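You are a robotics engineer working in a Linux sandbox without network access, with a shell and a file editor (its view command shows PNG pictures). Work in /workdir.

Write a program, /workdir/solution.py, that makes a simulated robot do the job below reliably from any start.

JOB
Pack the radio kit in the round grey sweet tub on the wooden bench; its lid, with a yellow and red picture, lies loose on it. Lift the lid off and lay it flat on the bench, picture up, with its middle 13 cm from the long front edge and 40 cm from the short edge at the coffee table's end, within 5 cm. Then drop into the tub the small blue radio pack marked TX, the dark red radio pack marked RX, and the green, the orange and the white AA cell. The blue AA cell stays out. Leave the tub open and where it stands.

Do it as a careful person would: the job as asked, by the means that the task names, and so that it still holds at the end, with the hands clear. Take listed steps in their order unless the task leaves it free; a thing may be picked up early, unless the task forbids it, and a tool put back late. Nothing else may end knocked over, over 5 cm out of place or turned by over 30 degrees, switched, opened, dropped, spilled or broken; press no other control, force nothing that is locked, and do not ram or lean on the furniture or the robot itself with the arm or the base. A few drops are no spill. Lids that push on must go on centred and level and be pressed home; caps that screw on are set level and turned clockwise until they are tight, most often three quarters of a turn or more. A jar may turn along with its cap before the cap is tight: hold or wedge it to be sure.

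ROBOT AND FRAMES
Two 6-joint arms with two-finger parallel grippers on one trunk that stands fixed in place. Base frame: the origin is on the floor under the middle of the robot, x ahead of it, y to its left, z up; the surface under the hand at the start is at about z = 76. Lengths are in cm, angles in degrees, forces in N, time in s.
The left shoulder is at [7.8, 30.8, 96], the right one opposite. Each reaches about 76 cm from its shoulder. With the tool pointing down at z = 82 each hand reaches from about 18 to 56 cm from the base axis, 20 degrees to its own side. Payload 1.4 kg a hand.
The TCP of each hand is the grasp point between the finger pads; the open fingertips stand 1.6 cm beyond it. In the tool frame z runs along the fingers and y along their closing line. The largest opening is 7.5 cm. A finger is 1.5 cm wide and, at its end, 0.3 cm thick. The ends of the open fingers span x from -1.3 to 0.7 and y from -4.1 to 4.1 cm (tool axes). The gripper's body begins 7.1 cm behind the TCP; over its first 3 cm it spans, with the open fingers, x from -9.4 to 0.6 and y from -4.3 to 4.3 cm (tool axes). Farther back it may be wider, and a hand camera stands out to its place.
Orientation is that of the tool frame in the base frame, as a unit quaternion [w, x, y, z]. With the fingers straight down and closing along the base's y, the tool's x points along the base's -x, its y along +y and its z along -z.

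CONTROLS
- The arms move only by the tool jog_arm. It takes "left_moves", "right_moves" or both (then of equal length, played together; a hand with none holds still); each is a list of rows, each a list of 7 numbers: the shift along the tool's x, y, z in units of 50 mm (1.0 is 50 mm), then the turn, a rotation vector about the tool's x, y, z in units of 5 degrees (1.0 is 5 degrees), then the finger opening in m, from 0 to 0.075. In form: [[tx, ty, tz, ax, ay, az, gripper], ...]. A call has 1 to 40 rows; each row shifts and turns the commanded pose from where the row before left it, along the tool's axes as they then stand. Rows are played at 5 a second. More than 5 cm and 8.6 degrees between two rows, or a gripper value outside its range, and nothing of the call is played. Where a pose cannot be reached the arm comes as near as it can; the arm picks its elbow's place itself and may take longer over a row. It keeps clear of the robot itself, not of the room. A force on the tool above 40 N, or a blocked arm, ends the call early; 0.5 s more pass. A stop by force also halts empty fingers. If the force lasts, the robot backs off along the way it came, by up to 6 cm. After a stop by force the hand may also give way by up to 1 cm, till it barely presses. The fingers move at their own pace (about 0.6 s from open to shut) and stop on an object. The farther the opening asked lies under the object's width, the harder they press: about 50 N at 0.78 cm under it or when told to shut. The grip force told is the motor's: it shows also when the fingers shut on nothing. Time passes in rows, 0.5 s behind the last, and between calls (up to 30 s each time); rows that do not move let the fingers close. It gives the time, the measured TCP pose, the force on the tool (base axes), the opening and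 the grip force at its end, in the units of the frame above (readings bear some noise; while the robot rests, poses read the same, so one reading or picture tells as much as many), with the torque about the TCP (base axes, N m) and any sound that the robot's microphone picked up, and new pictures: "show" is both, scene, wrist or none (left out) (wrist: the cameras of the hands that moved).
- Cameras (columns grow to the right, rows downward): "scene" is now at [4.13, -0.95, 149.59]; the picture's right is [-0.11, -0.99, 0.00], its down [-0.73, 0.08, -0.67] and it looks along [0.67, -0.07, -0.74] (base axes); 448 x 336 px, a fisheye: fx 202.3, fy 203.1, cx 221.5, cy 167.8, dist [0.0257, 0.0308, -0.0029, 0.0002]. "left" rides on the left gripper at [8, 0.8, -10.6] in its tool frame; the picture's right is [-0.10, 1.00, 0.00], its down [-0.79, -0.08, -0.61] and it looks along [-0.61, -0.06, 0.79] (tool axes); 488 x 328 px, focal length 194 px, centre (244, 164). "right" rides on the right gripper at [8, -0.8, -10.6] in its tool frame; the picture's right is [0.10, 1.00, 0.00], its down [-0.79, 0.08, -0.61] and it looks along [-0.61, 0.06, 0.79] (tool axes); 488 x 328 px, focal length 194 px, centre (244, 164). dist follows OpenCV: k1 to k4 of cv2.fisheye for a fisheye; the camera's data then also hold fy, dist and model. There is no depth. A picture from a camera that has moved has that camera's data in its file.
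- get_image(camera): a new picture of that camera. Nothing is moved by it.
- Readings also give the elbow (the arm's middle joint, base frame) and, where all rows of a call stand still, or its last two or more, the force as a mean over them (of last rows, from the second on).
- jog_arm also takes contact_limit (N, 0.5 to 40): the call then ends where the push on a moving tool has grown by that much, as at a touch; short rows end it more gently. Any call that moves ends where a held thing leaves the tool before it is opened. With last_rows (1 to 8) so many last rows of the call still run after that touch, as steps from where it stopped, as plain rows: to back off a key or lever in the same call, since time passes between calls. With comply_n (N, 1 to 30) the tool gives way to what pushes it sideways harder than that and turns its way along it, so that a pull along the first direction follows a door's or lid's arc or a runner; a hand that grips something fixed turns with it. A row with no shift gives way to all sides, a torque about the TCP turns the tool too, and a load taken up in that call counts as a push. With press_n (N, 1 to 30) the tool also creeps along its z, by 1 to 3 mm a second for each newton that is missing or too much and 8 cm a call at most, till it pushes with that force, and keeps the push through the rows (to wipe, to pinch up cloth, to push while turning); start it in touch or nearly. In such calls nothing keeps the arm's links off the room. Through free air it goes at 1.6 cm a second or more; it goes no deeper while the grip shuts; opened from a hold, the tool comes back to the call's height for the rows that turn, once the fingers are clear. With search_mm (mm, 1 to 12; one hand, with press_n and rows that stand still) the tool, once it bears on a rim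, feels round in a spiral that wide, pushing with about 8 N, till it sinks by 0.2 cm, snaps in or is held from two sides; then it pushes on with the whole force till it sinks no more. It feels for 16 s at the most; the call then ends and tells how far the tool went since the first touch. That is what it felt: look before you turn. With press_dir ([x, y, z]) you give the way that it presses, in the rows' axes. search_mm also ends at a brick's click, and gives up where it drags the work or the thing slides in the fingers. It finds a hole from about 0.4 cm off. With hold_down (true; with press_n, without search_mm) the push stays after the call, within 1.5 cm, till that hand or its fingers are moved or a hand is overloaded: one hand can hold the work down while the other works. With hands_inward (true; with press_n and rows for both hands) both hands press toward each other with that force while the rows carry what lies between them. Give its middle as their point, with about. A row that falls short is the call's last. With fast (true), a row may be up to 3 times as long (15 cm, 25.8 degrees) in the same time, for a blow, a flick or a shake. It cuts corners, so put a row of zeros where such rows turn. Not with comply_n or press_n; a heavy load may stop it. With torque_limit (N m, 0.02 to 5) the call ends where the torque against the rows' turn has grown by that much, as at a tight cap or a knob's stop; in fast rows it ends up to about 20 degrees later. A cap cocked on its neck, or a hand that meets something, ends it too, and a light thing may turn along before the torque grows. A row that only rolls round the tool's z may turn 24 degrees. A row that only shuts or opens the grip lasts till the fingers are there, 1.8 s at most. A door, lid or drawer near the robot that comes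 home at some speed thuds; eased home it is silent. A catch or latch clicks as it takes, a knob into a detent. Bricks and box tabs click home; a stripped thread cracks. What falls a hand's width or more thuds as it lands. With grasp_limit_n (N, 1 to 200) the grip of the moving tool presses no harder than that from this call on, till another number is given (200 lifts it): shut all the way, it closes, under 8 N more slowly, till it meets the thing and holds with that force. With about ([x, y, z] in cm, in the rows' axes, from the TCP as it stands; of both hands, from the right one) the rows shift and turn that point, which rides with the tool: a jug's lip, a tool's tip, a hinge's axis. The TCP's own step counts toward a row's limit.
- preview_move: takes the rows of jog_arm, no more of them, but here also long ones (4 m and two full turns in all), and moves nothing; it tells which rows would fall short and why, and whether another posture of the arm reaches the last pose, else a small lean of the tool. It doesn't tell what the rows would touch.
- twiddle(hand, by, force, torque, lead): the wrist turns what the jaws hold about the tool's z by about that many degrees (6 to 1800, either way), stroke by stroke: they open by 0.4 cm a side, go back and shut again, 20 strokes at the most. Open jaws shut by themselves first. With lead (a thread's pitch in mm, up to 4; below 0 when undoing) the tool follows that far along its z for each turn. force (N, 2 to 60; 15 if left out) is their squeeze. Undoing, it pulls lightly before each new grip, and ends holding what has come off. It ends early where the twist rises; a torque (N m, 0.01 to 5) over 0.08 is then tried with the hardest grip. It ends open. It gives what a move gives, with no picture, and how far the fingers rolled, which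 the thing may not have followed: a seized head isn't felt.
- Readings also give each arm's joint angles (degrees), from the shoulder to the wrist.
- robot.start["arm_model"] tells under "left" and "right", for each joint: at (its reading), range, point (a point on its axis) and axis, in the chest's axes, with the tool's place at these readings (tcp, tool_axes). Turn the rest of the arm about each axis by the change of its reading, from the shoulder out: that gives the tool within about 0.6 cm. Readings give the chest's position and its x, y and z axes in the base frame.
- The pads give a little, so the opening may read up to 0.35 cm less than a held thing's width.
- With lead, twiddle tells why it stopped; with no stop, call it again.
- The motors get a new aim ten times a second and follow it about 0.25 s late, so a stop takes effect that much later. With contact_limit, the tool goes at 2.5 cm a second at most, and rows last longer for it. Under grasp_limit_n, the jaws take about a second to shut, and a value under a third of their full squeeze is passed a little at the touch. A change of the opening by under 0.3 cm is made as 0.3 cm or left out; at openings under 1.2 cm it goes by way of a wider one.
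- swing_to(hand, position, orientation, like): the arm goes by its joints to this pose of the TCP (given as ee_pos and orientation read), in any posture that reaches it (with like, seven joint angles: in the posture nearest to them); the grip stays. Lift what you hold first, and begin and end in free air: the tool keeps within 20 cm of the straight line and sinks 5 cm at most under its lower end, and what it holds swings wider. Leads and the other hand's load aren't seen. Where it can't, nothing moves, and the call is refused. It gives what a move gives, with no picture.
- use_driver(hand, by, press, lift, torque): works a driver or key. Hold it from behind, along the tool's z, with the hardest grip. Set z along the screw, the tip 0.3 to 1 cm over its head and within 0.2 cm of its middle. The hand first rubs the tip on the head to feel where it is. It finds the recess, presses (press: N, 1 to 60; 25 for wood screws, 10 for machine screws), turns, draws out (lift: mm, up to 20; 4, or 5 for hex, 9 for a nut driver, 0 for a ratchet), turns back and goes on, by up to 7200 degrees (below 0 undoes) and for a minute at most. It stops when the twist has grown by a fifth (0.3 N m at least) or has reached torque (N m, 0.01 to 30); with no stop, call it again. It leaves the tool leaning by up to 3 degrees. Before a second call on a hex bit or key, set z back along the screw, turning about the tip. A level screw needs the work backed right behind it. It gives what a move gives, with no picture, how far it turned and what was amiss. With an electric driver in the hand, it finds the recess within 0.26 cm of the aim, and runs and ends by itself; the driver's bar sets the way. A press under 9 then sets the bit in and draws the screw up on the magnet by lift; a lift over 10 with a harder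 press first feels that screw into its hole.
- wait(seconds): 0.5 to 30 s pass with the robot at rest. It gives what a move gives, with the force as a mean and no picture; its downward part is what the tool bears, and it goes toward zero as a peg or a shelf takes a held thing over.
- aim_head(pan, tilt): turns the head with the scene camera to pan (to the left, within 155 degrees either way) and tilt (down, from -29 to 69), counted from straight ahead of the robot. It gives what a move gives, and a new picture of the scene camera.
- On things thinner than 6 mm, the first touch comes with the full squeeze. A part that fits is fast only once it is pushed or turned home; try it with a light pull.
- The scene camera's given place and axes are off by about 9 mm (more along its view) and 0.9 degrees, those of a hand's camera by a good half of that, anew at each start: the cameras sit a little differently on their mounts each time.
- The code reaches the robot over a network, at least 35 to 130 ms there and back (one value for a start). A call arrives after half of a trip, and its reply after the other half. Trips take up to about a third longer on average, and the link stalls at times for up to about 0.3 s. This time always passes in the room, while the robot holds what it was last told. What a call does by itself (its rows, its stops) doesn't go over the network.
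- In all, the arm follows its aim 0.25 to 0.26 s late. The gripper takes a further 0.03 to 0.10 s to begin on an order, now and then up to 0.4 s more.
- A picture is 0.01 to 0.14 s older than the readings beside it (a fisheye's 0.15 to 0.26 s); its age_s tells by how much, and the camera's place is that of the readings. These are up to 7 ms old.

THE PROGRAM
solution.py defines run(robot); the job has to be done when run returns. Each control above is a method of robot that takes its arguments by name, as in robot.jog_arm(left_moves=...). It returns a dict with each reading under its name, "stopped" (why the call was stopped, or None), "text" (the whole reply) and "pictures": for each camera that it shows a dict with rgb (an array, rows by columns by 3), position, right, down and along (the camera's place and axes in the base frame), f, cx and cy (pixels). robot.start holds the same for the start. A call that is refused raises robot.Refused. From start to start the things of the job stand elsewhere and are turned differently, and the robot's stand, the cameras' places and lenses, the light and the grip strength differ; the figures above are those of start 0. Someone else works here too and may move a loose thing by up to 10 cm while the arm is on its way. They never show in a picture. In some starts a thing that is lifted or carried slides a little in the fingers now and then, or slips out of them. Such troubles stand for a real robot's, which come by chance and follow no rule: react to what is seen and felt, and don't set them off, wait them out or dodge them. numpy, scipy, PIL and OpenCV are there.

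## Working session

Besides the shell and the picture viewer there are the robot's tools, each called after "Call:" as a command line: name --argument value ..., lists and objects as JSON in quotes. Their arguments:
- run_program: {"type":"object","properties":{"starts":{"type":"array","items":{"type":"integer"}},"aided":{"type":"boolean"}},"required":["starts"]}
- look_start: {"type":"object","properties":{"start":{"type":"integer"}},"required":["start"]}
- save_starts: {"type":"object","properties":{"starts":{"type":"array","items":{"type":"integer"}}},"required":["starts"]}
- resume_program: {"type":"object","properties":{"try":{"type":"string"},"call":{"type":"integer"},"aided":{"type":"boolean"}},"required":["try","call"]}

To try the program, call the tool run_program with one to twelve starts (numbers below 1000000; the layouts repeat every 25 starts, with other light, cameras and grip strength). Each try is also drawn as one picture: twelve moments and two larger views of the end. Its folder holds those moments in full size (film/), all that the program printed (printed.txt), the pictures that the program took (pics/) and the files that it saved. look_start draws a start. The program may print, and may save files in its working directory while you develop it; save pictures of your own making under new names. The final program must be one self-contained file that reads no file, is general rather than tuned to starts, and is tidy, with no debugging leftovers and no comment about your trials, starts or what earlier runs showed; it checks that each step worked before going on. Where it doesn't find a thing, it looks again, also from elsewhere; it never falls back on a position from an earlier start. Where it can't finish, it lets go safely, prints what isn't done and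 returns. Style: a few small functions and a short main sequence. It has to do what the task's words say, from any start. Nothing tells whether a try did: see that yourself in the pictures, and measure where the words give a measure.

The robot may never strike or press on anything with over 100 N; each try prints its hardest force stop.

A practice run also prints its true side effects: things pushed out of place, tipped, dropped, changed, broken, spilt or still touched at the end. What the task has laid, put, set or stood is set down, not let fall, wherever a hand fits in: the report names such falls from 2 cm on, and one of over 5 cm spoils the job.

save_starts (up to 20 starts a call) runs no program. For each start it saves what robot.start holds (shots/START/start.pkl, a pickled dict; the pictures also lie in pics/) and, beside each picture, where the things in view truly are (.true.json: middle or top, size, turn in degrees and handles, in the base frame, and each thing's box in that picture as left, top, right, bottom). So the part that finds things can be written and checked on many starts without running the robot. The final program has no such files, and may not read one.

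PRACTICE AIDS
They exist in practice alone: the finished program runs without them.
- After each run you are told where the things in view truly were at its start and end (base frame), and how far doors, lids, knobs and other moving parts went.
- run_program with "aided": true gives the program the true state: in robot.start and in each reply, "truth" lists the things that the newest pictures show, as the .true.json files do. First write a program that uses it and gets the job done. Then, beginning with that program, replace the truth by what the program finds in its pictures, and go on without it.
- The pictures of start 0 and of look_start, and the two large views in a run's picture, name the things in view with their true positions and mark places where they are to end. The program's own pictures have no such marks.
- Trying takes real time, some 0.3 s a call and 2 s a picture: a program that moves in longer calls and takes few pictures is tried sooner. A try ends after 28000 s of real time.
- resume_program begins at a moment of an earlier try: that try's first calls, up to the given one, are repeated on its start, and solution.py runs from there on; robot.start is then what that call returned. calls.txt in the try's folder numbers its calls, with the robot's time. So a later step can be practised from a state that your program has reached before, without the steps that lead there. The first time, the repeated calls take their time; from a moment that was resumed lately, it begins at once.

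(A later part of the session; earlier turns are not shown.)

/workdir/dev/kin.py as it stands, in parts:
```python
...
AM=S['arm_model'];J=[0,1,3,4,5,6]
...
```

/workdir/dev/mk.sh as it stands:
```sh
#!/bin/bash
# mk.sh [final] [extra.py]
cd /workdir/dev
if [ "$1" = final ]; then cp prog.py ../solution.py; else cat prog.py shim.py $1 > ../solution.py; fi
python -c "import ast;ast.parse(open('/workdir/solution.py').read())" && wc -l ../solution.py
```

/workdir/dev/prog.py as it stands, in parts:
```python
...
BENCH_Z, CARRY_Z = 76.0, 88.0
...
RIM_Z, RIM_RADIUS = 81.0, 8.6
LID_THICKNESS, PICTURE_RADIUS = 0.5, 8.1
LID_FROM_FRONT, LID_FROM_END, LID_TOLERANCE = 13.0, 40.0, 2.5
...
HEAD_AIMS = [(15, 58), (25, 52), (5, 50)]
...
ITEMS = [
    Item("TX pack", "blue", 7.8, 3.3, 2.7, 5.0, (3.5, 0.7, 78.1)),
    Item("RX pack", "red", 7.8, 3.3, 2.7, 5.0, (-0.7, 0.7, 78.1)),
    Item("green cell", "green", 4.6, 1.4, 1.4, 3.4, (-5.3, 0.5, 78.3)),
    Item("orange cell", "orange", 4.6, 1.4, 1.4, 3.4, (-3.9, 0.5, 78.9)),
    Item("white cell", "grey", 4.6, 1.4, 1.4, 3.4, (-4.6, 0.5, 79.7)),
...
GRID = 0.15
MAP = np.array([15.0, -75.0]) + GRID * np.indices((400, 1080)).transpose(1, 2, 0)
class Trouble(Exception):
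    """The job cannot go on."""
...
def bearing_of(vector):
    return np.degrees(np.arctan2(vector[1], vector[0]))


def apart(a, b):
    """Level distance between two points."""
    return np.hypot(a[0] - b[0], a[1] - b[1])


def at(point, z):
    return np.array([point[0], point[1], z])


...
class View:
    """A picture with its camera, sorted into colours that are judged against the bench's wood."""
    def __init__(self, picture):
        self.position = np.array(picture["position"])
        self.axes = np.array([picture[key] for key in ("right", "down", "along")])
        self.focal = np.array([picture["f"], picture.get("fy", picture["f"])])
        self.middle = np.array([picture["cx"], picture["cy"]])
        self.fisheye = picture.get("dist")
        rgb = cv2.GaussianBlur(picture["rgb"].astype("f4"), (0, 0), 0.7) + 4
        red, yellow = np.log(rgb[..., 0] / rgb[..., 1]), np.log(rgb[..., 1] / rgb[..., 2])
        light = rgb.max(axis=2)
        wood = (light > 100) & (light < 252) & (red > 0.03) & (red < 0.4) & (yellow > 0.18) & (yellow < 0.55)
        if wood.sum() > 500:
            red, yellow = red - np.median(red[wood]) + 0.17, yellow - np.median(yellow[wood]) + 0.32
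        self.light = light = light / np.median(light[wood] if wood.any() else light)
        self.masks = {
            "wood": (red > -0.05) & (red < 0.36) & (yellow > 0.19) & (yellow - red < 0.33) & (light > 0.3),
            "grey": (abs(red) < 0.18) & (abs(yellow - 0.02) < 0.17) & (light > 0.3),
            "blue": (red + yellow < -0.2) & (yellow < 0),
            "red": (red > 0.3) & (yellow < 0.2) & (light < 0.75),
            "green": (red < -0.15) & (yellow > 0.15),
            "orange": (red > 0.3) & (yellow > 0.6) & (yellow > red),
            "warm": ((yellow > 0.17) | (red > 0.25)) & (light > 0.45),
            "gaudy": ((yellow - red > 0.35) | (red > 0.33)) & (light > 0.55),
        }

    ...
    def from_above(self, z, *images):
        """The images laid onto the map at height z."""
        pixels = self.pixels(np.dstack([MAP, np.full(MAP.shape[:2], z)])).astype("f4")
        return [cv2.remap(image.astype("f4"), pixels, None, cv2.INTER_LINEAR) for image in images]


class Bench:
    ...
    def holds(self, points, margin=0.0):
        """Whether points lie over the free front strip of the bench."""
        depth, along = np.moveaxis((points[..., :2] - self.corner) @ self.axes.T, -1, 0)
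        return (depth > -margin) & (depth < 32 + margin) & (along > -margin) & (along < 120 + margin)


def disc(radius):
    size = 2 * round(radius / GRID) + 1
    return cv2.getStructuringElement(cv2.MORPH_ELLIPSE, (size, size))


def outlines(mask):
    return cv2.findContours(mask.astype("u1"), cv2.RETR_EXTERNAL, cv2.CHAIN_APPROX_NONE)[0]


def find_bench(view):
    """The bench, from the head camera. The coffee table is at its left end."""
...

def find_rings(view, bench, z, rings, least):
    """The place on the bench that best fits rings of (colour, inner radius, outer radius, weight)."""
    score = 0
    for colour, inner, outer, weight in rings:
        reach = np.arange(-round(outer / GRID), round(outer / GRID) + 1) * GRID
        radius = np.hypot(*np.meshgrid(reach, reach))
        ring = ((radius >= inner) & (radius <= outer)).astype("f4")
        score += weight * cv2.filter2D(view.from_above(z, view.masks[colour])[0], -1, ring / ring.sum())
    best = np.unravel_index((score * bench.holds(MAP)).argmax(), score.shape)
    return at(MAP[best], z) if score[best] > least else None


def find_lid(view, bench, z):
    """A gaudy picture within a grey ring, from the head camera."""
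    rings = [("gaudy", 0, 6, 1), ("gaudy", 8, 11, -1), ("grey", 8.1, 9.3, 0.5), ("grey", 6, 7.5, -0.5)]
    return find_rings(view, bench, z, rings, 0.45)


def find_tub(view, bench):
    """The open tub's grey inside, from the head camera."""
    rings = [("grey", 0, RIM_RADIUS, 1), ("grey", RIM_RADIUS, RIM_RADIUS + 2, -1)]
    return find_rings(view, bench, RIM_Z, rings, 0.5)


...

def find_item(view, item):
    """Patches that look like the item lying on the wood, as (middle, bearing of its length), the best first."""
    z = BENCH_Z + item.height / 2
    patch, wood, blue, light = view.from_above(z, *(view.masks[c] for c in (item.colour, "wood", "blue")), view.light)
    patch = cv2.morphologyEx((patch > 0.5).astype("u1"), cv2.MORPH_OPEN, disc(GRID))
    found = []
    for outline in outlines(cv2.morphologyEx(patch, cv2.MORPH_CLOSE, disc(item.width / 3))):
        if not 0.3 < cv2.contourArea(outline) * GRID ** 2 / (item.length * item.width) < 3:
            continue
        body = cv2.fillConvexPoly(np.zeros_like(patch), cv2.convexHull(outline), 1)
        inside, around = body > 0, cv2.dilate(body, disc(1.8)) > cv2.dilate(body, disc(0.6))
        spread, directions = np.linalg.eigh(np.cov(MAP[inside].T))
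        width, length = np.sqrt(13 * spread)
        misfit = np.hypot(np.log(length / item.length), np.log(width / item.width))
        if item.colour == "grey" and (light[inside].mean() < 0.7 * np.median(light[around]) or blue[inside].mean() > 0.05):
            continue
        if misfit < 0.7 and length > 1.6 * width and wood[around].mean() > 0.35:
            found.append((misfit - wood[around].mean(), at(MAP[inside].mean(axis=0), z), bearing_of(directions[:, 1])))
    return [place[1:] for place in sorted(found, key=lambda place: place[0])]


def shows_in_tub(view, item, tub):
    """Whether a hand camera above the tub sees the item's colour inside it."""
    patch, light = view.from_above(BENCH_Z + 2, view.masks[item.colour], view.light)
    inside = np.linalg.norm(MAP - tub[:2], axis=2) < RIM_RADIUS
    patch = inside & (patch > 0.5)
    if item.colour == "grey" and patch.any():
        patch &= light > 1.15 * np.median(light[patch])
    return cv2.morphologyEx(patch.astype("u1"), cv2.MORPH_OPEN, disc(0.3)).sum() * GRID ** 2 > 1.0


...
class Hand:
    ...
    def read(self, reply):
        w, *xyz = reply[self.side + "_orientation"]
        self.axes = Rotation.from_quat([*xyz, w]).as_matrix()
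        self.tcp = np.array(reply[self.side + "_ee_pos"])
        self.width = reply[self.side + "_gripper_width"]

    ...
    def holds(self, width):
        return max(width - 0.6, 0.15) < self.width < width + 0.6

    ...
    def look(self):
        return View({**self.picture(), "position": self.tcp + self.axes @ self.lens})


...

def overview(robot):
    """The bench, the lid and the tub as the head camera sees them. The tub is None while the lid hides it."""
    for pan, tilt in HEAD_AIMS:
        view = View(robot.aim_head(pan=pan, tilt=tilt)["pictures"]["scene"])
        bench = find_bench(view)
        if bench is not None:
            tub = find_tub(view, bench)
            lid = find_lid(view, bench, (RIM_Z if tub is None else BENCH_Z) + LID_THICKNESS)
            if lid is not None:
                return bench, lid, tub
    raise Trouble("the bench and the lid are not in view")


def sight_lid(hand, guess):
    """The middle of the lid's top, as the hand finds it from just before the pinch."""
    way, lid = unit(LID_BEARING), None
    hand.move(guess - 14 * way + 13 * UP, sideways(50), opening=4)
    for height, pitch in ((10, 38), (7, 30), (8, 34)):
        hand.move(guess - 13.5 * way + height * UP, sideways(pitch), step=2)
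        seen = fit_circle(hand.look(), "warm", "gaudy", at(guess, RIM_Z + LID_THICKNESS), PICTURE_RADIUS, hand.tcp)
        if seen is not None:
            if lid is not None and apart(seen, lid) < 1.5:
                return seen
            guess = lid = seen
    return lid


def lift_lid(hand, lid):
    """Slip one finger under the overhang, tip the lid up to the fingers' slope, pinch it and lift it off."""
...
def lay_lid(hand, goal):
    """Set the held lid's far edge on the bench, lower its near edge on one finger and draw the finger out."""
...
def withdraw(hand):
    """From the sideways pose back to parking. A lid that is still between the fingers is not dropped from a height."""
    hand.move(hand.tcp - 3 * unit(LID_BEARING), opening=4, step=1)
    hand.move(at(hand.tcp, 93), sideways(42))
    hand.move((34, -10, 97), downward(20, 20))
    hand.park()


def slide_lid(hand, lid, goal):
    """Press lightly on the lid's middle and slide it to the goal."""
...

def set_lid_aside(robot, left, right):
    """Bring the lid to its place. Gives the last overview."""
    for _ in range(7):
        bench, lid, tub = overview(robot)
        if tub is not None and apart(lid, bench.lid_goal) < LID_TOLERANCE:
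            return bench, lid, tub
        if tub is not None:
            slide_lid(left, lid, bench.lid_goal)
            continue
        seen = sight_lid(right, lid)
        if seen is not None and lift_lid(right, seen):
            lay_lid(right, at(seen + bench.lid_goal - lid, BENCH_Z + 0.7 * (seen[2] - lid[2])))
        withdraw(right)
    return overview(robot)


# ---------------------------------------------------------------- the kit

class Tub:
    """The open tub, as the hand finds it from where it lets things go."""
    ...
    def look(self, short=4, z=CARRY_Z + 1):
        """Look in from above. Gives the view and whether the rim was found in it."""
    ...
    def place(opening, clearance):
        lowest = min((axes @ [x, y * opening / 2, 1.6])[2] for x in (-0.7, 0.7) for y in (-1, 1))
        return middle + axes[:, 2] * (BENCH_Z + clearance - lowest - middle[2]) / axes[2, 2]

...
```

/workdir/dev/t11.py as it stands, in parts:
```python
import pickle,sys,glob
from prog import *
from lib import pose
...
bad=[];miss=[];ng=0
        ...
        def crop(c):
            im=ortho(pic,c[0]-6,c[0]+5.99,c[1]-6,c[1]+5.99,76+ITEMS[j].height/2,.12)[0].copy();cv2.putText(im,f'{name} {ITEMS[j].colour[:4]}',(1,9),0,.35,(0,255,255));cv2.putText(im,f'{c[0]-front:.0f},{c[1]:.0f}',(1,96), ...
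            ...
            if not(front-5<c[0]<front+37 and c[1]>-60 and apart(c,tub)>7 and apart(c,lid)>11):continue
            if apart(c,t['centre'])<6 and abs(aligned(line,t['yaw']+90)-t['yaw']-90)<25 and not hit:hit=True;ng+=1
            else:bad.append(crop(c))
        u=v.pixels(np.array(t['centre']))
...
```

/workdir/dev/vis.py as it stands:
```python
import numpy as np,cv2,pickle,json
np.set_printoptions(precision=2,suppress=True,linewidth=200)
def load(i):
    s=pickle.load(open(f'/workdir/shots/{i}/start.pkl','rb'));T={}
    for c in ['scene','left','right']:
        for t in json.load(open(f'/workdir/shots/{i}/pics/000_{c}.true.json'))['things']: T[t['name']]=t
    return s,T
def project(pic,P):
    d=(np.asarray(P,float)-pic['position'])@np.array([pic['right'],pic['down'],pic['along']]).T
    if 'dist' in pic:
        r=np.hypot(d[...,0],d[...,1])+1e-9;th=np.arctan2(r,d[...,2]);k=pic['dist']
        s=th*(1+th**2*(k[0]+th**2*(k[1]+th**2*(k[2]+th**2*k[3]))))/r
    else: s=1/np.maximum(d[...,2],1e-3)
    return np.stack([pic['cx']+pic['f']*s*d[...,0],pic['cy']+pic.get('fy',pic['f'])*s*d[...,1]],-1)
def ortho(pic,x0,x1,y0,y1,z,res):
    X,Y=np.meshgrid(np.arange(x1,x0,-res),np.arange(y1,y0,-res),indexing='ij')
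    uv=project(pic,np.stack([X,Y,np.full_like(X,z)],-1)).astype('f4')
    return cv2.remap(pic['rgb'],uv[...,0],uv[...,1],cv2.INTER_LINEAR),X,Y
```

View /tmp/m2.png

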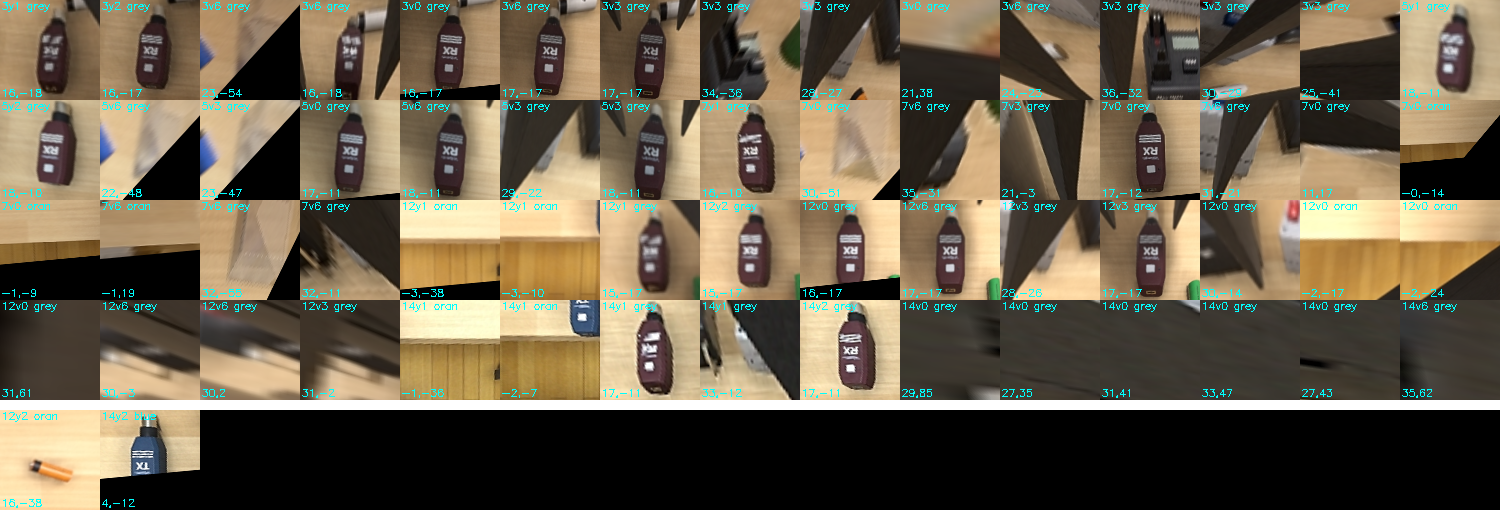

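```bash
cd /workdir/dev && python - <<'E'
s=open('prog.py').read()
a=s.index('def find_item(');b=s.index('def shows_in_tub')
s=s[:a]+'''def find_item(view, item):
    """Patches that look like the item lying on the wood, as (middle, bearing of its length), the best first."""
    z = BENCH_Z + item.height / 2
    patch, wood, blue, light = view.from_above(z, *(view.masks[c] for c in (item.colour, "wood", "blue")), view.light)
    patch = cv2.morphologyEx((patch > 0.5).astype("u1"), cv2.MORPH_OPEN, disc(GRID))
    found = []
    for outline in outlines(cv2.morphologyEx(patch, cv2.MORPH_CLOSE, disc(item.width / 3))):
        if not 0.3 < cv2.contourArea(outline) * GRID ** 2 / (item.length * item.width) < 3:
            continue
        body = cv2.fillConvexPoly(np.zeros_like(patch), cv2.convexHull(outline), 1)
        inside, around = body > 0, cv2.dilate(body, disc(1.3)) > cv2.dilate(body, disc(0.3))
        middle, on_wood = at(MAP[inside].mean(axis=0), z), wood[around].mean()
        spread, directions = np.linalg.eigh(np.cov(MAP[inside].T))
        width, length = np.sqrt(13 * spread)
        misfit = np.hypot(np.log(length / item.length), np.log(width / item.width))
        grazing = apart(middle, view.position) > 3 * (view.position[2] - z)
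        if misfit > 0.7 or length < 1.6 * width or on_wood < 0.45 or grazing:
            continue
        if item.height < 2:
            shade = light / np.median(light[around & (wood > 0.5)])
            capped = shade[(cv2.dilate(body, disc(1.0)) > 0) & (light > 0)].min() < 0.6
            white = np.percentile(shade[inside], 75) > 0.7 and blue[inside].mean() < 0.05
            #DBG
            if not capped or (item.colour == "grey" and not white):
                continue
        found.append((misfit - on_wood, middle, bearing_of(directions[:, 1])))
    return [place[1:] for place in sorted(found, key=lambda place: place[0])]


'''+s[b:]
s=s.replace('"orange": (red > 0.3) & (yellow > 0.6) & (yellow > red),','"orange": (red > 0.25) & (red + yellow > 0.88) & (yellow > red),')
s=s.replace('            #DBG\n','')
# tub: only near where the lid first lay
s=s.replace('''def find_rings(view, bench, z, rings, least):
    """The place on the bench that best fits''','''def find_rings(view, region, z, rings, least):
    """The place in that region of the map that best fits''').replace('(score * bench.holds(MAP)).argmax()','(score * region).argmax()')
s=s.replace('return find_rings(view, bench, z, rings, 0.45)','return find_rings(view, bench.holds(MAP), z, rings, 0.45)')
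s=s.replace('''def find_tub(view, bench):
    """The open tub's grey inside, from the head camera."""''','''def find_tub(view, near):
    """The open tub's grey inside near that place, from the head camera."""''').replace('return find_rings(view, bench, RIM_Z, rings, 0.5)','return find_rings(view, np.linalg.norm(MAP - near[:2], axis=2) < 12, RIM_Z, rings, 0.55)')
a=s.index('def overview(');b=s.index('def sight_lid')
s=s[:a]+'''def overview(robot, home=None):
    """The bench, the lid and the tub as the head camera sees them.

    home is where the lid first lay. The tub is None while the lid hides it.
    """
    for pan, tilt in HEAD_AIMS:
        view = View(robot.aim_head(pan=pan, tilt=tilt)["pictures"]["scene"])
        bench = find_bench(view)
        if bench is not None:
            tub = None if home is None else find_tub(view, home)
            lid = find_lid(view, bench, (RIM_Z if tub is None else BENCH_Z) + LID_THICKNESS)
            if lid is not None:
                return bench, lid, tub
    raise Trouble("the bench and the lid are not in view")


'''+s[b:]
a=s.index('def set_lid_aside(');b=s.index('# ---------------------------------------------------------------- the kit')
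s=s[:a]+'''def set_lid_aside(robot, left, right):
    """Bring the lid to its place. Gives the last overview."""
    bench, lid, tub = overview(robot)
    home = lid
    for _ in range(7):
        if tub is None:
            seen = sight_lid(right, lid)
            if seen is not None and lift_lid(right, seen):
                lay_lid(right, at(seen + bench.lid_goal - lid, BENCH_Z + 0.7 * (seen[2] - lid[2])))
            withdraw(right)
        elif apart(lid, bench.lid_goal) > LID_TOLERANCE:
            slide_lid(left, lid, bench.lid_goal)
        else:
            break
        bench, lid, tub = overview(robot, home)
    return bench, lid, tub


'''+s[b:]
open('prog.py','w').write(s)
E
python t11.py
```

```text
good 295 false 54 missed 2
```

View /tmp/m2.png

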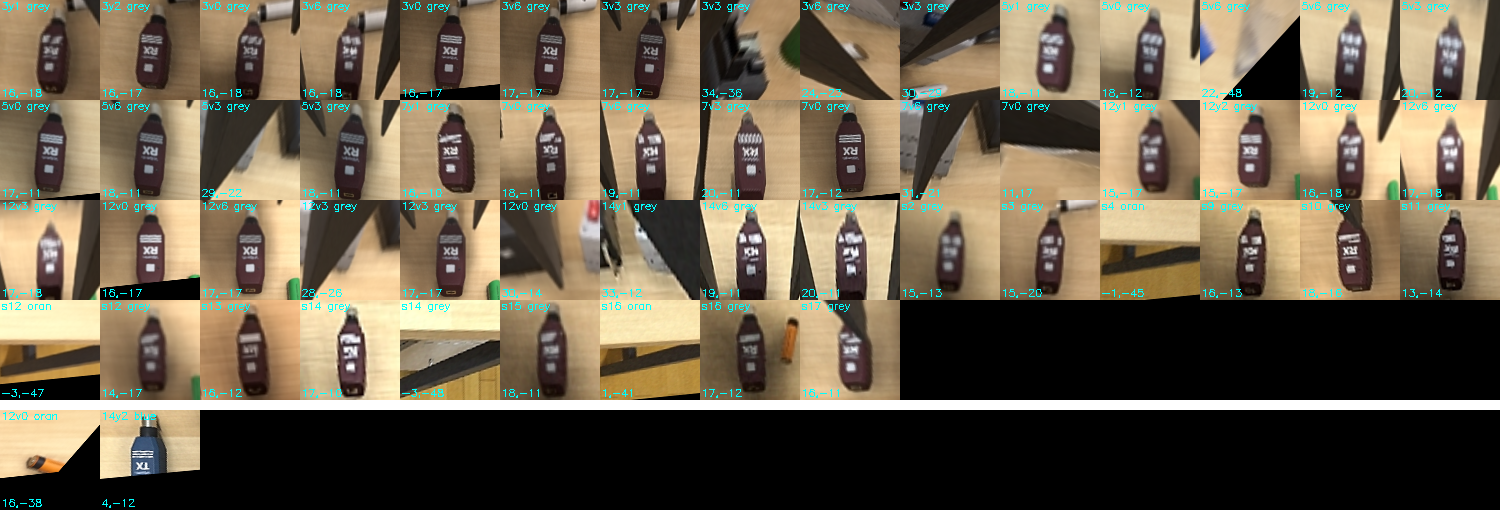

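```bash
cd /workdir/dev && python - <<'E'
s=open('prog.py').read()
s=s.replace('''    patch, wood, blue, light = view.from_above(z, *(view.masks[c] for c in (item.colour, "wood", "blue")), view.light)
''','''    masks = view.masks
    patch, wood, tinted, light = view.from_above(z, masks[item.colour], masks["wood"], masks["blue"] | masks["red"], view.light)
''').replace('''            capped = shade[(cv2.dilate(body, disc(1.0)) > 0) & (light > 0)].min() < 0.6
            white = np.percentile(shade[inside], 75) > 0.7 and blue[inside].mean() < 0.05
''','''            capped = shade[(inside | around) & (light > 0)].min() < 0.6
            white = np.percentile(shade[inside], 75) > 0.7 and tinted[inside | around].mean() < 0.02
''')
open('prog.py','w').write(s)
t=open('t11.py').read().replace('from prog import *','''src=open('prog.py').read().replace("found.append((misfit - on_wood,","FEAT[tuple(middle)]=[misfit,on_wood,length,width]+([shade[(inside|around)&(light>0)].min(),np.percentile(shade[inside],75)] if item.height<2 else [0,0]);found.append((misfit - on_wood,");FEAT={};exec(src);G=[[] for _ in range(5)]''')
t=t.replace('hit=True;ng+=1','hit=True;ng+=1;G[j].append(FEAT[tuple(c)])').replace('else:bad.append(crop(c))','else:bad.append(crop(c));print(name,ITEMS[j].colour,np.array(FEAT[tuple(c)]))')
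t+='''
for j in range(5):print(ITEMS[j].colour,*[np.percentile(G[j],p,axis=0) for p in(0,5,50,95,100)])
'''
open('t11.py','w').write(t)
E
python t11.py
```

```text
3v3 grey [0.5  0.5  3.97 2.26 0.05 0.81]
3v6 grey [0.59 0.65 2.54 1.33 0.29 1.16]
3v3 grey [0.54 0.78 7.78 1.25 0.23 0.89]
5v6 grey [0.51 0.72 5.91 2.19 0.03 0.94]
5v3 grey [0.21 0.55 5.49 1.24 0.28 0.78]
7v6 grey [0.48 0.54 7.39 1.49 0.28 0.82]
7v0 grey [0.48 0.53 6.23 0.97 0.17 0.84]
12v3 grey [0.19 1.   5.54 1.36 0.38 1.03]
12v0 grey [0.3  0.66 4.02 1.07 0.47 0.76]
14y1 grey [0.44 0.56 6.35 1.9  0.22 0.93]
s4 orange [0.31 0.46 3.56 1.18 0.2  0.69]
s12 orange [0.37 0.53 3.19 1.39 0.24 0.87]
s14 grey [0.53 0.54 6.43 2.1  0.21 1.  ]
s16 orange [0.47 0.47 3.16 1.07 0.18 0.71]
good 292 false 14 missed 3
blue [0.04 0.71 6.59 2.6  0.   0.  ] [0.05 0.74 6.87 2.82 0.   0.  ] [0.12 0.86 7.22 3.09 0.   0.  ] [0.19 0.94 8.24 3.38 0.   0.  ] [0.29 0.96 8.77 3.43 0.   0.  ]
red [0.02 0.63 5.04 2.02 0.   0.  ] [0.03 0.72 5.32 2.89 0.   0.  ] [0.13 0.88 7.17 3.19 0.   0.  ] [0.41 0.95 8.14 3.62 0.   0.  ] [0.49 0.96 9.46 3.75 0.   0.  ]
green [0.02 0.73 3.27 1.27 0.02 0.66] [0.03 0.78 3.75 1.34 0.1  0.69] [0.13 0.97 4.19 1.5  0.21 0.76] [0.34 0.99 4.78 1.86 0.3  0.82] [0.53 1.   4.89 2.32 0.34 0.85]
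orange [0.05 0.57 3.27 0.86 0.03 0.9 ] [0.07 0.75 3.69 1.31 0.14 0.95] [0.17 0.99 4.32 1.6  0.23 1.01] [0.5  1.   5.41 2.21 0.41 1.15] [0.64 1.   5.75 2.64 0.58 1.22]
grey [0.09 0.59 2.9  1.27 0.03 0.97] [0.11 0.71 4.01 1.52 0.11 1.  ] [0.26 0.98 4.51 1.74 0.21 1.11] [0.5  1.   4.99 2.29 0.29 1.27] [0.59 1.   5.27 2.52 0.45 1.48]
```

```bash
cd /workdir/dev && sed -i 's/np.percentile(shade\[inside\], 75) > 0.7/np.percentile(shade[inside], 75) > 0.87/; s/on_wood < 0.45/on_wood < 0.54/; s/7\.8, 3\.3, 2\.7/7.3, 3.3, 2.7/; s/4\.6, 1\.4, 1\.4/4.4, 1.4, 1.4/' prog.py && ./mk.sh
```

```text
671 ../solution.py
```

Call:
run_program --starts '[25,28]' --aided true

```text
start 25: the program ran to its end; ended at 207 s after 122 calls; force stops 0; side effects: none; picture: runs/009_start25/film.png
truly, at the start (base frame, cm): sweet tub lid middle [40.7, 4.0, 81.3], turned -90.0 degrees; green AA cell middle [32.1, -17.9, 76.7], turned 62.0 degrees; sweet tub middle [43.0, 5.0, 78.5], turned -90.0 degrees; orange AA cell middle [44.5, -24.5, 76.7], turned -150.0 degrees; white AA cell middle [32.5, -26.4, 76.7], turned 111.0 degrees; radio receiver middle [43.5, -12.0, 77.3], turned -90.0 degrees; radio transmitter middle [31.5, -12.0, 77.3], turned -90.0 degrees; radio transmitter power button middle [28.4, -12.0, 78.7], slid to -0.0 (shut 0.0, open 0.2); copy button middle [57.4, -17.1, 79.9], slid to -0.0 (shut 0.0, open 0.2); backup drive power switch middle [59.6, -14.2, 80.0], turned to -12.0 degrees (shut -12.0, open 12.0); card backup drive middle [59.5, -17.5, 77.8], turned -101.0 degrees; red memory card middle [61.3, -17.9, 79.5], turned -101.0 degrees; cable test button middle [58.6, 42.0, 80.5], slid to -0.0 (shut 0.0, open 0.2); erase button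 middle [59.4, -7.3, 80.5], slid to -0.0 (shut 0.0, open 0.2); cell test button middle [62.0, -31.4, 78.5], slid to -0.0 (shut 0.0, open 0.2); stop button middle [59.0, -4.7, 80.5], slid to -0.0 (shut 0.0, open 0.2)
truly, at the end (base frame, cm): sweet tub lid middle [41.5, 5.1, 81.3], turned -86.0 degrees; test bench top [63.5, -5.0, 76.0], turned -90.0 degrees; green AA cell middle [32.1, -17.9, 76.7], turned 62.0 degrees; sweet tub middle [44.4, 6.5, 78.5], turned -86.0 degrees; orange AA cell middle [44.5, -24.5, 76.7], turned -150.0 degrees; white AA cell middle [32.5, -26.4, 76.7], turned 111.0 degrees; radio receiver middle [43.5, -12.0, 77.3], turned -90.0 degrees; radio transmitter middle [31.5, -12.0, 77.3], turned -90.0 degrees; blue AA cell middle [58.0, -45.8, 76.7], turned -55.0 degrees; clear adapter pack middle [61.5, -57.5, 76.8], turned -99.0 degrees; cell test button middle [62.0, -31.4, 78.5], slid to -0.0 (shut 0.0, open 0.2); sponge middle [61.5, -69.0, 77.6]; cell tester middle [63.5, -29.5, 77.6], turned -80.0 degrees
truly, parts that move: radio transmitter power button slides from 0 (shut) to 2 (open) mm: -0 at the start, -0 to -0 on the way, -0 at the end; copy button slides from 0 (shut) to 2 (open) mm: -0 at the start, -0 to -0 on the way, -0 at the end; backup drive power switch turns from -12 (shut) to 12 (open) degrees: -12 at the start, -12 to -12 on the way, -12 at the end; cable test button slides from 0 (shut) to 2 (open) mm: -0 at the start, -0 to -0 on the way, -0 at the end; erase button slides from 0 (shut) to 2 (open) mm: -0 at the start, -0 to -0 on the way, -0 at the end; cell test button slides from 0 (shut) to 2 (open) mm: -0 at the start, -0 to -0 on the way, -0 at the end; stop button slides from 0 (shut) to 2 (open) mm: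 -0 at the start, -0 to -0 on the way, -0 at the end; record button slides from 0 (shut) to 2 (open) mm: -0 at the start, -0 to -0 on the way, -0 at the end
Stopped: the lid is still on the tub
Not done: lid, TX pack, RX pack, green cell, orange cell, white cell

start 28: the program ran to its end; ended at 243 s after 174 calls; force stops 0; side effects: none; picture: runs/009_start28/film.png
truly, at the start (base frame, cm): sweet tub lid middle [45.7, -1.0, 81.3], turned -90.0 degrees; green AA cell middle [43.2, -36.1, 76.7], turned -16.0 degrees; sweet tub middle [48.0, 0.0, 78.5], turned -90.0 degrees; orange AA cell middle [55.3, -28.8, 76.7], turned -64.0 degrees; white AA cell middle [55.9, -19.8, 76.7], turned 17.0 degrees; radio receiver middle [48.5, -17.0, 77.3], turned -90.0 degrees; radio transmitter middle [36.5, -17.0, 77.3], turned -90.0 degrees; backup drive power switch middle [64.6, -19.2, 80.0], turned to -12.0 degrees (shut -12.0, open 12.0); stop button middle [64.0, -9.7, 80.5], slid to -0.0 (shut 0.0, open 0.2); recorder power switch middle [63.3, -4.4, 80.6], turned to -12.0 degrees (shut -12.0, open 12.0); card backup drive middle [64.5, -22.5, 77.8], turned -101.0 degrees; red memory card middle [66.3, -22.9, 79.5], turned -101.0 degrees; pitch knob middle [64.6, 17.5, 80.9], turned to 135.0 degrees (shut 0.0, open 270.0)
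truly, at the end (base frame, cm): sweet tub lid middle [44.5, 25.4, 76.2], turned -92.0 degrees; green AA cell middle [51.9, -4.0, 77.1], turned -55.0 degrees; sweet tub middle [48.4, 0.6, 78.5], turned -90.0 degrees; orange AA cell middle [50.7, -0.6, 77.1], turned 125.0 degrees; radio receiver middle [48.5, -17.0, 77.3], turned -90.0 degrees; radio transmitter middle [48.0, 4.1, 77.7], turned -50.0 degrees; blue AA cell middle [63.0, -50.8, 76.7], turned -55.0 degrees; clear adapter pack middle [66.5, -62.5, 76.8], turned -99.0 degrees; cell test button middle [67.0, -36.4, 78.5], slid to -0.0 (shut 0.0, open 0.2)
truly, parts that move: backup drive power switch turns from -12 (shut) to 12 (open) degrees: -12 at the start, -12 to -12 on the way, -12 at the end; stop button slides from 0 (shut) to 2 (open) mm: -0 at the start, -0 to -0 on the way, -0 at the end; recorder power switch turns from -12 (shut) to 12 (open) degrees: -12 at the start, -12 to -12 on the way, -12 at the end; pitch knob turns from 0 (shut) to 270 (open) degrees: 135 at the start, 135 to 135 on the way, 135 at the end; record button slides from 0 (shut) to 2 (open) mm: -0 at the start, -0 to -0 on the way, -0 at the end; erase button slides from 0 (shut) to 2 (open) mm: -0 at the start, -0 to -0 on the way, -0 at the end; copy button slides from 0 (shut) to 2 (open) mm: -0 at the start, -0 to -0 on the way, -0 at the end; radio transmitter power button slides from 0 (shut) to 2 (open) mm: -0 at the start, -0 to -0 on the way, -0 at the end
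Not done: RX pack
```

```bash
cd /workdir/runs && cut -c1-190 009_start25/trace.txt | head -42; echo; grep -v '  mv' 009_start28/trace.txt | cut -c1-190 | head -70
```

```text
  1   mv park x1 [13.9  55.93 99.92] err [-0.1  -0.07 -0.08] w 7.49 F [-2.7, -5.9, -3.7] 
  2   mv calibrate x1 [ 30.09 -49.84  98.21] err [0.09 0.16 0.21] w 7.49 F [-3.5, 3.9, -2.1] 
  3 find_lens [  7.73  -0.79 -10.71]
  4 overview corner [26.77 70.61] goal [39.36 30.48 76.  ] lid [39.9  4.2 81.5] tub None | true [40.7, 4.0, 81.3] 0 t0 | true [43.0, 5.0, 78.5] 0 t0
  5   mv sight_lid x1 [29.93 -6.09 94.6 ] err [-0.07 -0.39  0.1 ] w 3.99 F [-0.9, -2.0, 0.1] 
  6   mv sight_lid x1 [30.59 -5.07 91.8 ] err [0.24 0.28 0.3 ] w 3.99 F [-0.4, 0.0, 1.6] 
  7 fit_circle [40.56  5.26 81.88] | true [40.7, 4.0, 81.3] 0 t0
  8   mv sight_lid x1 [31.01 -4.25 88.86] err [-0.01  0.03 -0.02] w 3.99 F [0.6, -1.1, 2.3] 
  9 fit_circle [40.47  5.33 81.86] | true [40.7, 4.0, 81.3] 0 t0
 11   mv lift_lid x2 [31.64 -3.35 83.15] err [0.01 0.16 0.09] w 3.99 F [-1.6, -0.1, 1.2] 
 13   mv lift_lid x2 [33.78 -1.36 81.81] err [ 0.03  0.03 -0.05] w 3.99 F [0.1, 1.6, -1.4] 
 14   mv lift_lid x1 [34.81 -0.29 81.73] err [-0.14 -0.1   0.07] w 3.99 F [-2.0, -1.2, 1.9] 
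 15    !! stopped in row 5 (right hand): the held thing left the tool; the commanded pose is now the measured one 
 15   mv lift_lid x1 [35.25 -0.05 82.78] err [ 0.22  0.07 -0.48] w 2.13 F [-0.2, 0.6, 0.5] FAIL
 15 lift_lid False
 16   mv withdraw x1 [33.1 -2.2 82.4] err [-0.03 -0.03 -0.38] w 4.03 F [1.8, 1.4, -3.3] 
 17   mv withdraw x1 [32.7  -2.59 92.96] err [-0.4  -0.39 -0.04] w 4.03 F [-0.6, -4.3, -2.3] 
 18   mv withdraw x1 [ 34.27 -10.03  97.35] err [ 0.27 -0.03  0.35] w 4.03 F [-3.0, -1.4, -1.3] 
 19   mv park x1 [ 29.53 -49.69  98.2 ] err [-0.47  0.31  0.2 ] w 4.03 F [-2.8, 3.8, -2.4] 
 20 overview corner [26.68 70.61] goal [39.31 30.5  76.  ] lid [40.05  4.35 81.5 ] tub None | true [40.9, 4.2, 81.3] 1 t0 | true [43.4, 5.4, 78.5] 1 t0
 21   mv sight_lid x1 [30.38 -5.98 94.34] err [ 0.23 -0.43 -0.16] w 4.03 F [0.3, -1.2, 0.5] 
 22   mv sight_lid x1 [30.72 -4.68 91.79] err [0.22 0.52 0.29] w 4.03 F [1.0, -0.2, 1.8] 
 23 fit_circle [40.73  5.49 81.81] | true [40.9, 4.2, 81.3] 1 t0
 24   mv sight_lid x1 [31.07 -4.15 88.82] err [-0.11 -0.09  0.01] w 4.03 F [0.7, -1.9, 3.1] 
 25 fit_circle [40.68  5.5  81.91] | true [40.9, 4.2, 81.3] 1 t0
 26   mv lift_lid x1 [31.51 -3.53 83.02] err [-0.33 -0.19 -0.09] w 4.03 F [-1.3, -0.9, 3.7] 
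 28   mv lift_lid x2 [33.95 -1.17 81.67] err [-0.01  0.05 -0.24] w 4.03 F [-0.8, -0.4, 2.4] 
 29   mv lift_lid x1 [35.03 -0.07 81.88] err [-0.14 -0.05  0.17] w 4.03 F [-1.9, -0.8, 3.1] 
 30    !! stopped in row 4 (right hand): the held thing left the tool; the commanded pose is now the measured one 
 30   mv lift_lid x1 [35.29  0.26 82.87] err [ 0.05  0.21 -0.44] w 2.09 F [-0.4, -1.2, -0.4] FAIL
 30 lift_lid False
 31   mv withdraw x1 [33.22 -2.05 82.55] err [ 0.05 -0.19 -0.32] w 3.99 F [2.3, 0.7, -3.3] 
 32   mv withdraw x1 [33.04 -2.25 92.83] err [-0.18 -0.2  -0.17] w 3.99 F [0.6, 1.0, -1.1] 
 33   mv withdraw x1 [34.05 -9.95 97.55] err [0.05 0.05 0.55] w 3.99 F [-5.5, -2.3, -3.5] 
 34   mv park x1 [ 29.68 -49.75  98.2 ] err [-0.32  0.25  0.2 ] w 3.99 F [-2.8, 3.4, -1.6] 
 35 overview corner [26.64 70.61] goal [39.3 30.5 76. ] lid [40.5   4.95 81.5 ] tub None | true [41.4, 4.8, 81.3] 1 t0 | true [43.7, 5.7, 78.5] 1 t0
 36   mv sight_lid x1 [30.85 -5.58 93.95] err [ 0.25 -0.63 -0.55] w 3.99 F [-1.7, -2.4, -0.6] 
 37   mv sight_lid x1 [31.11 -3.99 92.01] err [0.16 0.61 0.51] w 3.99 F [0.5, 0.0, 2.8] 
 38 fit_circle [41.21  6.03 81.77] | true [41.4, 4.8, 81.3] 1 t0
 39   mv sight_lid x1 [31.76 -3.4  88.81] err [0.09 0.12 0.04] w 3.99 F [0.9, -0.5, 2.8] 
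 40 fit_circle [41.14  6.01 81.9 ] | true [41.4, 4.8, 81.3] 1 t0
 42   mv lift_lid x2 [32.13 -3.01 82.82] err [-0.17 -0.18 -0.28] w 3.99 F [-0.1, 0.2, -4.9] 

  3 find_lens [  8.1   -0.17 -10.09]
  4 overview corner [30.28 66.42] goal [43.69 26.55 76.  ] lid [45.    0.15 81.5 ] tub None | true [45.7, -1.0, 81.3] 0 t0 | true [48.0, 0.0, 78.5] 0 t0
  7 fit_circle [46.82 -1.59 79.74] | true [45.7, -1.0, 81.3] 0 t0
  9 fit_circle [46.83 -1.12 79.64] | true [45.7, -1.0, 81.3] 0 t0
 18 lift_lid True
 29 overview corner [30.32 66.18] goal [43.65 26.29 76.  ] lid [43.35 26.4  76.5 ] tub [47.4  1.5 81. ] | true [44.5, 25.4, 76.2] -2 t0 | true [48.3, 0.3, 78.5] 0 t0
 32 fit_circle [48.13 -0.67 80.6 ] | true [48.3, 0.3, 78.5] 0 t0
 32 ===== TX pack
 34 find_item [(([ 34.77, -16.97]), -5)] | true [36.5, -17.0, 77.3] 0 t90
 36 find_item [(([ 34.79, -17.39]), -4)] | true [36.5, -17.0, 77.3] 0 t90
 38 find_item [(([ 34.86, -17.34]), -3)] | true [36.5, -17.0, 77.3] 0 t90
 40 find_item [(([ 34.2 , -17.32]), -5)] | true [36.5, -17.0, 77.3] 0 t90
 42 find_item [(([ 34.2 , -17.28]), -7)] | true [36.5, -17.0, 77.3] 0 t90
 45 grasp True | true [36.0, -17.2, 85.7] -2 t89
 47 fit_circle [48.31 -0.4  80.77] | true [48.3, 0.3, 78.5] 0 t0
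 52 put_in True
 54 fit_circle [48.48 -0.36 80.75] | true [48.4, 0.6, 78.5] 0 t0
 54 shows_in_tub True | true [48.0, 4.1, 77.7] 40 t90
 54 packed True | true [48.0, 4.1, 77.7] 40 t90
 54 ===== RX pack
 56 find_item [] | true [48.5, -17.0, 77.3] 0 t90
 58 find_item [(([ 47.84, -16.87]), -6)] | true [48.5, -17.0, 77.3] 0 t90
 60 find_item [(([ 45.82, -16.94]), 1)] | true [48.5, -17.0, 77.3] 0 t90
 62 find_item [] | true [48.5, -17.0, 77.3] 0 t90
 65 find_item [] | true [48.5, -17.0, 77.3] 0 t90
 67 find_item [(([ 49.91, -16.74]), 0)] | true [48.5, -17.0, 77.3] 0 t90
 69 find_item [(([ 45.93, -16.7 ]), -2)] | true [48.5, -17.0, 77.3] 0 t90
 71 find_item [] | true [48.5, -17.0, 77.3] 0 t90
 74 find_item [(([ 44.97, -18.98]), -4)] | true [48.5, -17.0, 77.3] 0 t90
 76 find_item [] | true [48.5, -17.0, 77.3] 0 t90
 78 find_item [] | true [48.5, -17.0, 77.3] 0 t90
 80 fit_circle [48.48 -0.37 80.79] | true [48.4, 0.6, 78.5] 0 t0
 80 shows_in_tub False | true [48.5, -17.0, 77.3] 0 t90
 80 packed False | true [48.5, -17.0, 77.3] 0 t90
 80 ===== green cell
 82 find_item [(([ 40.31, -36.74]), 70)] | true [43.2, -36.1, 76.7] 74 t0
 84 find_item [(([ 42.32, -35.84]), 69)] | true [43.2, -36.1, 76.7] 74 t0
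 86 find_item [(([ 42.5, -35.7]), 70)] | true [43.2, -36.1, 76.7] 74 t0
 88 find_item [(([ 42.55, -36.04]), 70)] | true [43.2, -36.1, 76.7] 74 t0
 93 grasp True | true [42.7, -36.0, 87.1] 75 t1
 95 fit_circle [48.44 -0.13 80.73] | true [48.4, 0.6, 78.5] 0 t0
100 put_in True
102 fit_circle [48.37 -0.15 80.77] | true [48.4, 0.6, 78.5] 0 t0
102 shows_in_tub True | true [51.7, -3.8, 77.1] 42 t0
102 packed True | true [51.7, -3.8, 77.1] 42 t0
102 ===== orange cell
104 find_item [(([ 52.28, -30.26]), 22), (([47.02, 19.61]), 57)] | true [55.3, -28.8, 76.7] 26 t0
106 find_item [(([ 54.11, -28.93]), 25)] | true [55.3, -28.8, 76.7] 26 t0
108 find_item [(([ 54.27, -28.79]), 21)] | true [55.3, -28.8, 76.7] 26 t0
111 find_item [(([ 54.23, -29.02]), 22)] | true [55.3, -28.8, 76.7] 26 t0
116 grasp True | true [55.4, -28.8, 87.5] 27 t2
118 fit_circle [48.41 -0.13 80.75] | true [48.4, 0.6, 78.5] 0 t0
123 put_in True
125 fit_circle [48.39 -0.15 80.83] | true [48.4, 0.6, 78.5] 0 t0
125 shows_in_tub True | true [51.6, -1.9, 77.1] 37 t0
125 packed True | true [51.6, -1.9, 77.1] 37 t0
125 ===== white cell
127 find_item [] | true [55.9, -19.8, 76.7] -73 t0
129 find_item [(([ 55.66, -20.99]), -81)] | true [55.9, -19.8, 76.7] -73 t0
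130    !!  [('right hand out of reach, approached as far as the arm can', 'row 13 (row 13: joint 4 at its end (1 is at the shoulder); short by 0.7 cm and 4.0 degrees)')]
132 find_item [(([ 53.64, -21.31]), -76)] | true [55.9, -19.8, 76.7] -73 t0
135 find_item [(([ 55.79, -21.02]), -78)] | true [55.9, -19.8, 76.7] -73 t0
137 find_item [(([ 56.18, -20.99]), -80)] | true [55.9, -19.8, 76.7] -73 t0
143 find_item [] | true [55.9, -19.8, 76.7] -73 t0
144    !!  [('right hand out of reach, approached as far as the arm can', 'row 4 (row 4: joint 4 at its end (1 is at the shoulder); short by 1.1 cm and 0.0 degrees)')]
147 find_item [(([ 57.84, -20.98]), -85)] | true [55.9, -19.8, 76.7] -73 t0
149 find_item [(([ 52.69, -21.17]), -76)] | true [55.9, -19.8, 76.7] -73 t0
151 find_item [(([ 55.63, -20.34]), -80), (([63.22, -3.18]), 81)] | true [55.9, -19.8, 76.7] -73 t0
157 find_item [(([ 55.46, -20.34]), -77)] | true [55.9, -19.8, 76.7] -73 t0
163    !!  [('right hand out of reach, approached as far as the arm can', 'row 1 (row 1: joint 4 at its end (1 is at the shoulder); short by 1.3 cm and 0.0 degrees)')]
```

```bash
cd /workdir/dev && cat > look.py <<'E'
# look.py run n1 n2 ... : wrist pictures of those calls, with the colour masks beneath
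import sys,pickle
from prog import *
COL=dict(wood=(120,100,70),grey=(255,255,255),blue=(0,80,255),red=(255,0,0),green=(0,255,0),orange=(255,140,0))
L={l[0]:l for l in pickle.load(open(f'../runs/{sys.argv[1]}/log.pkl','rb'))};a=[];b=[]
for n in sys.argv[2:]:
    pic=L[int(n)][3];v=View(pic);o=np.zeros_like(pic['rgb'])
    for k in COL:o[v.masks[k]]=COL[k]
    im=pic['rgb'].copy();cv2.putText(im,n,(3,14),0,.5,(0,255,255));a.append(im[:220,54:434]);b.append(o[:220,54:434])
cv2.imwrite('/tmp/m2.png',np.vstack([np.hstack(a),np.hstack(b)])[...,::-1])
E
python look.py 009_start28 56 60 62 65 && python - <<'E'
import sys;sys.path.insert(0,'/workdir/dev')
from kin import *
m=AM['right']
for k in m:print(k,np.round(np.array(m[k],float),2).tolist())
E
```

```text
at [12.29, 8.12, 0.0, 90.85, 80.72, 89.57, 12.42]
range [[-148.0, 173.0], [-88.0, 118.0], [0.0, 0.0], [2.0, 175.0], [-88.0, 88.0], [2.0, 178.0], [-118.0, 118.0]]
point [[6.0, -30.0, -4.09], [7.95, -29.57, 0.0], [7.95, -29.57, 0.0], [11.6, -28.78, 26.14], [36.16, -23.43, 28.24], [40.06, -22.58, 20.86], [36.21, -23.39, 17.31]]
axis [[0.0, 0.0, 1.0], [-0.21, 0.98, 0.0], [0.0, 0.0, 0.0], [-0.21, 0.98, 0.0], [-0.21, 0.98, 0.0], [-0.98, -0.21, -0.01], [0.0, 0.01, -1.0]]
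slides [0.0, 0.0, 0.0, 0.0, 0.0, 0.0, 0.0]
tcp [31.86, -23.27, 4.2]
tool_axes [[-1.0, 0.0, -0.0], [0.0, 1.0, 0.01], [0.0, 0.01, -1.0]]
```

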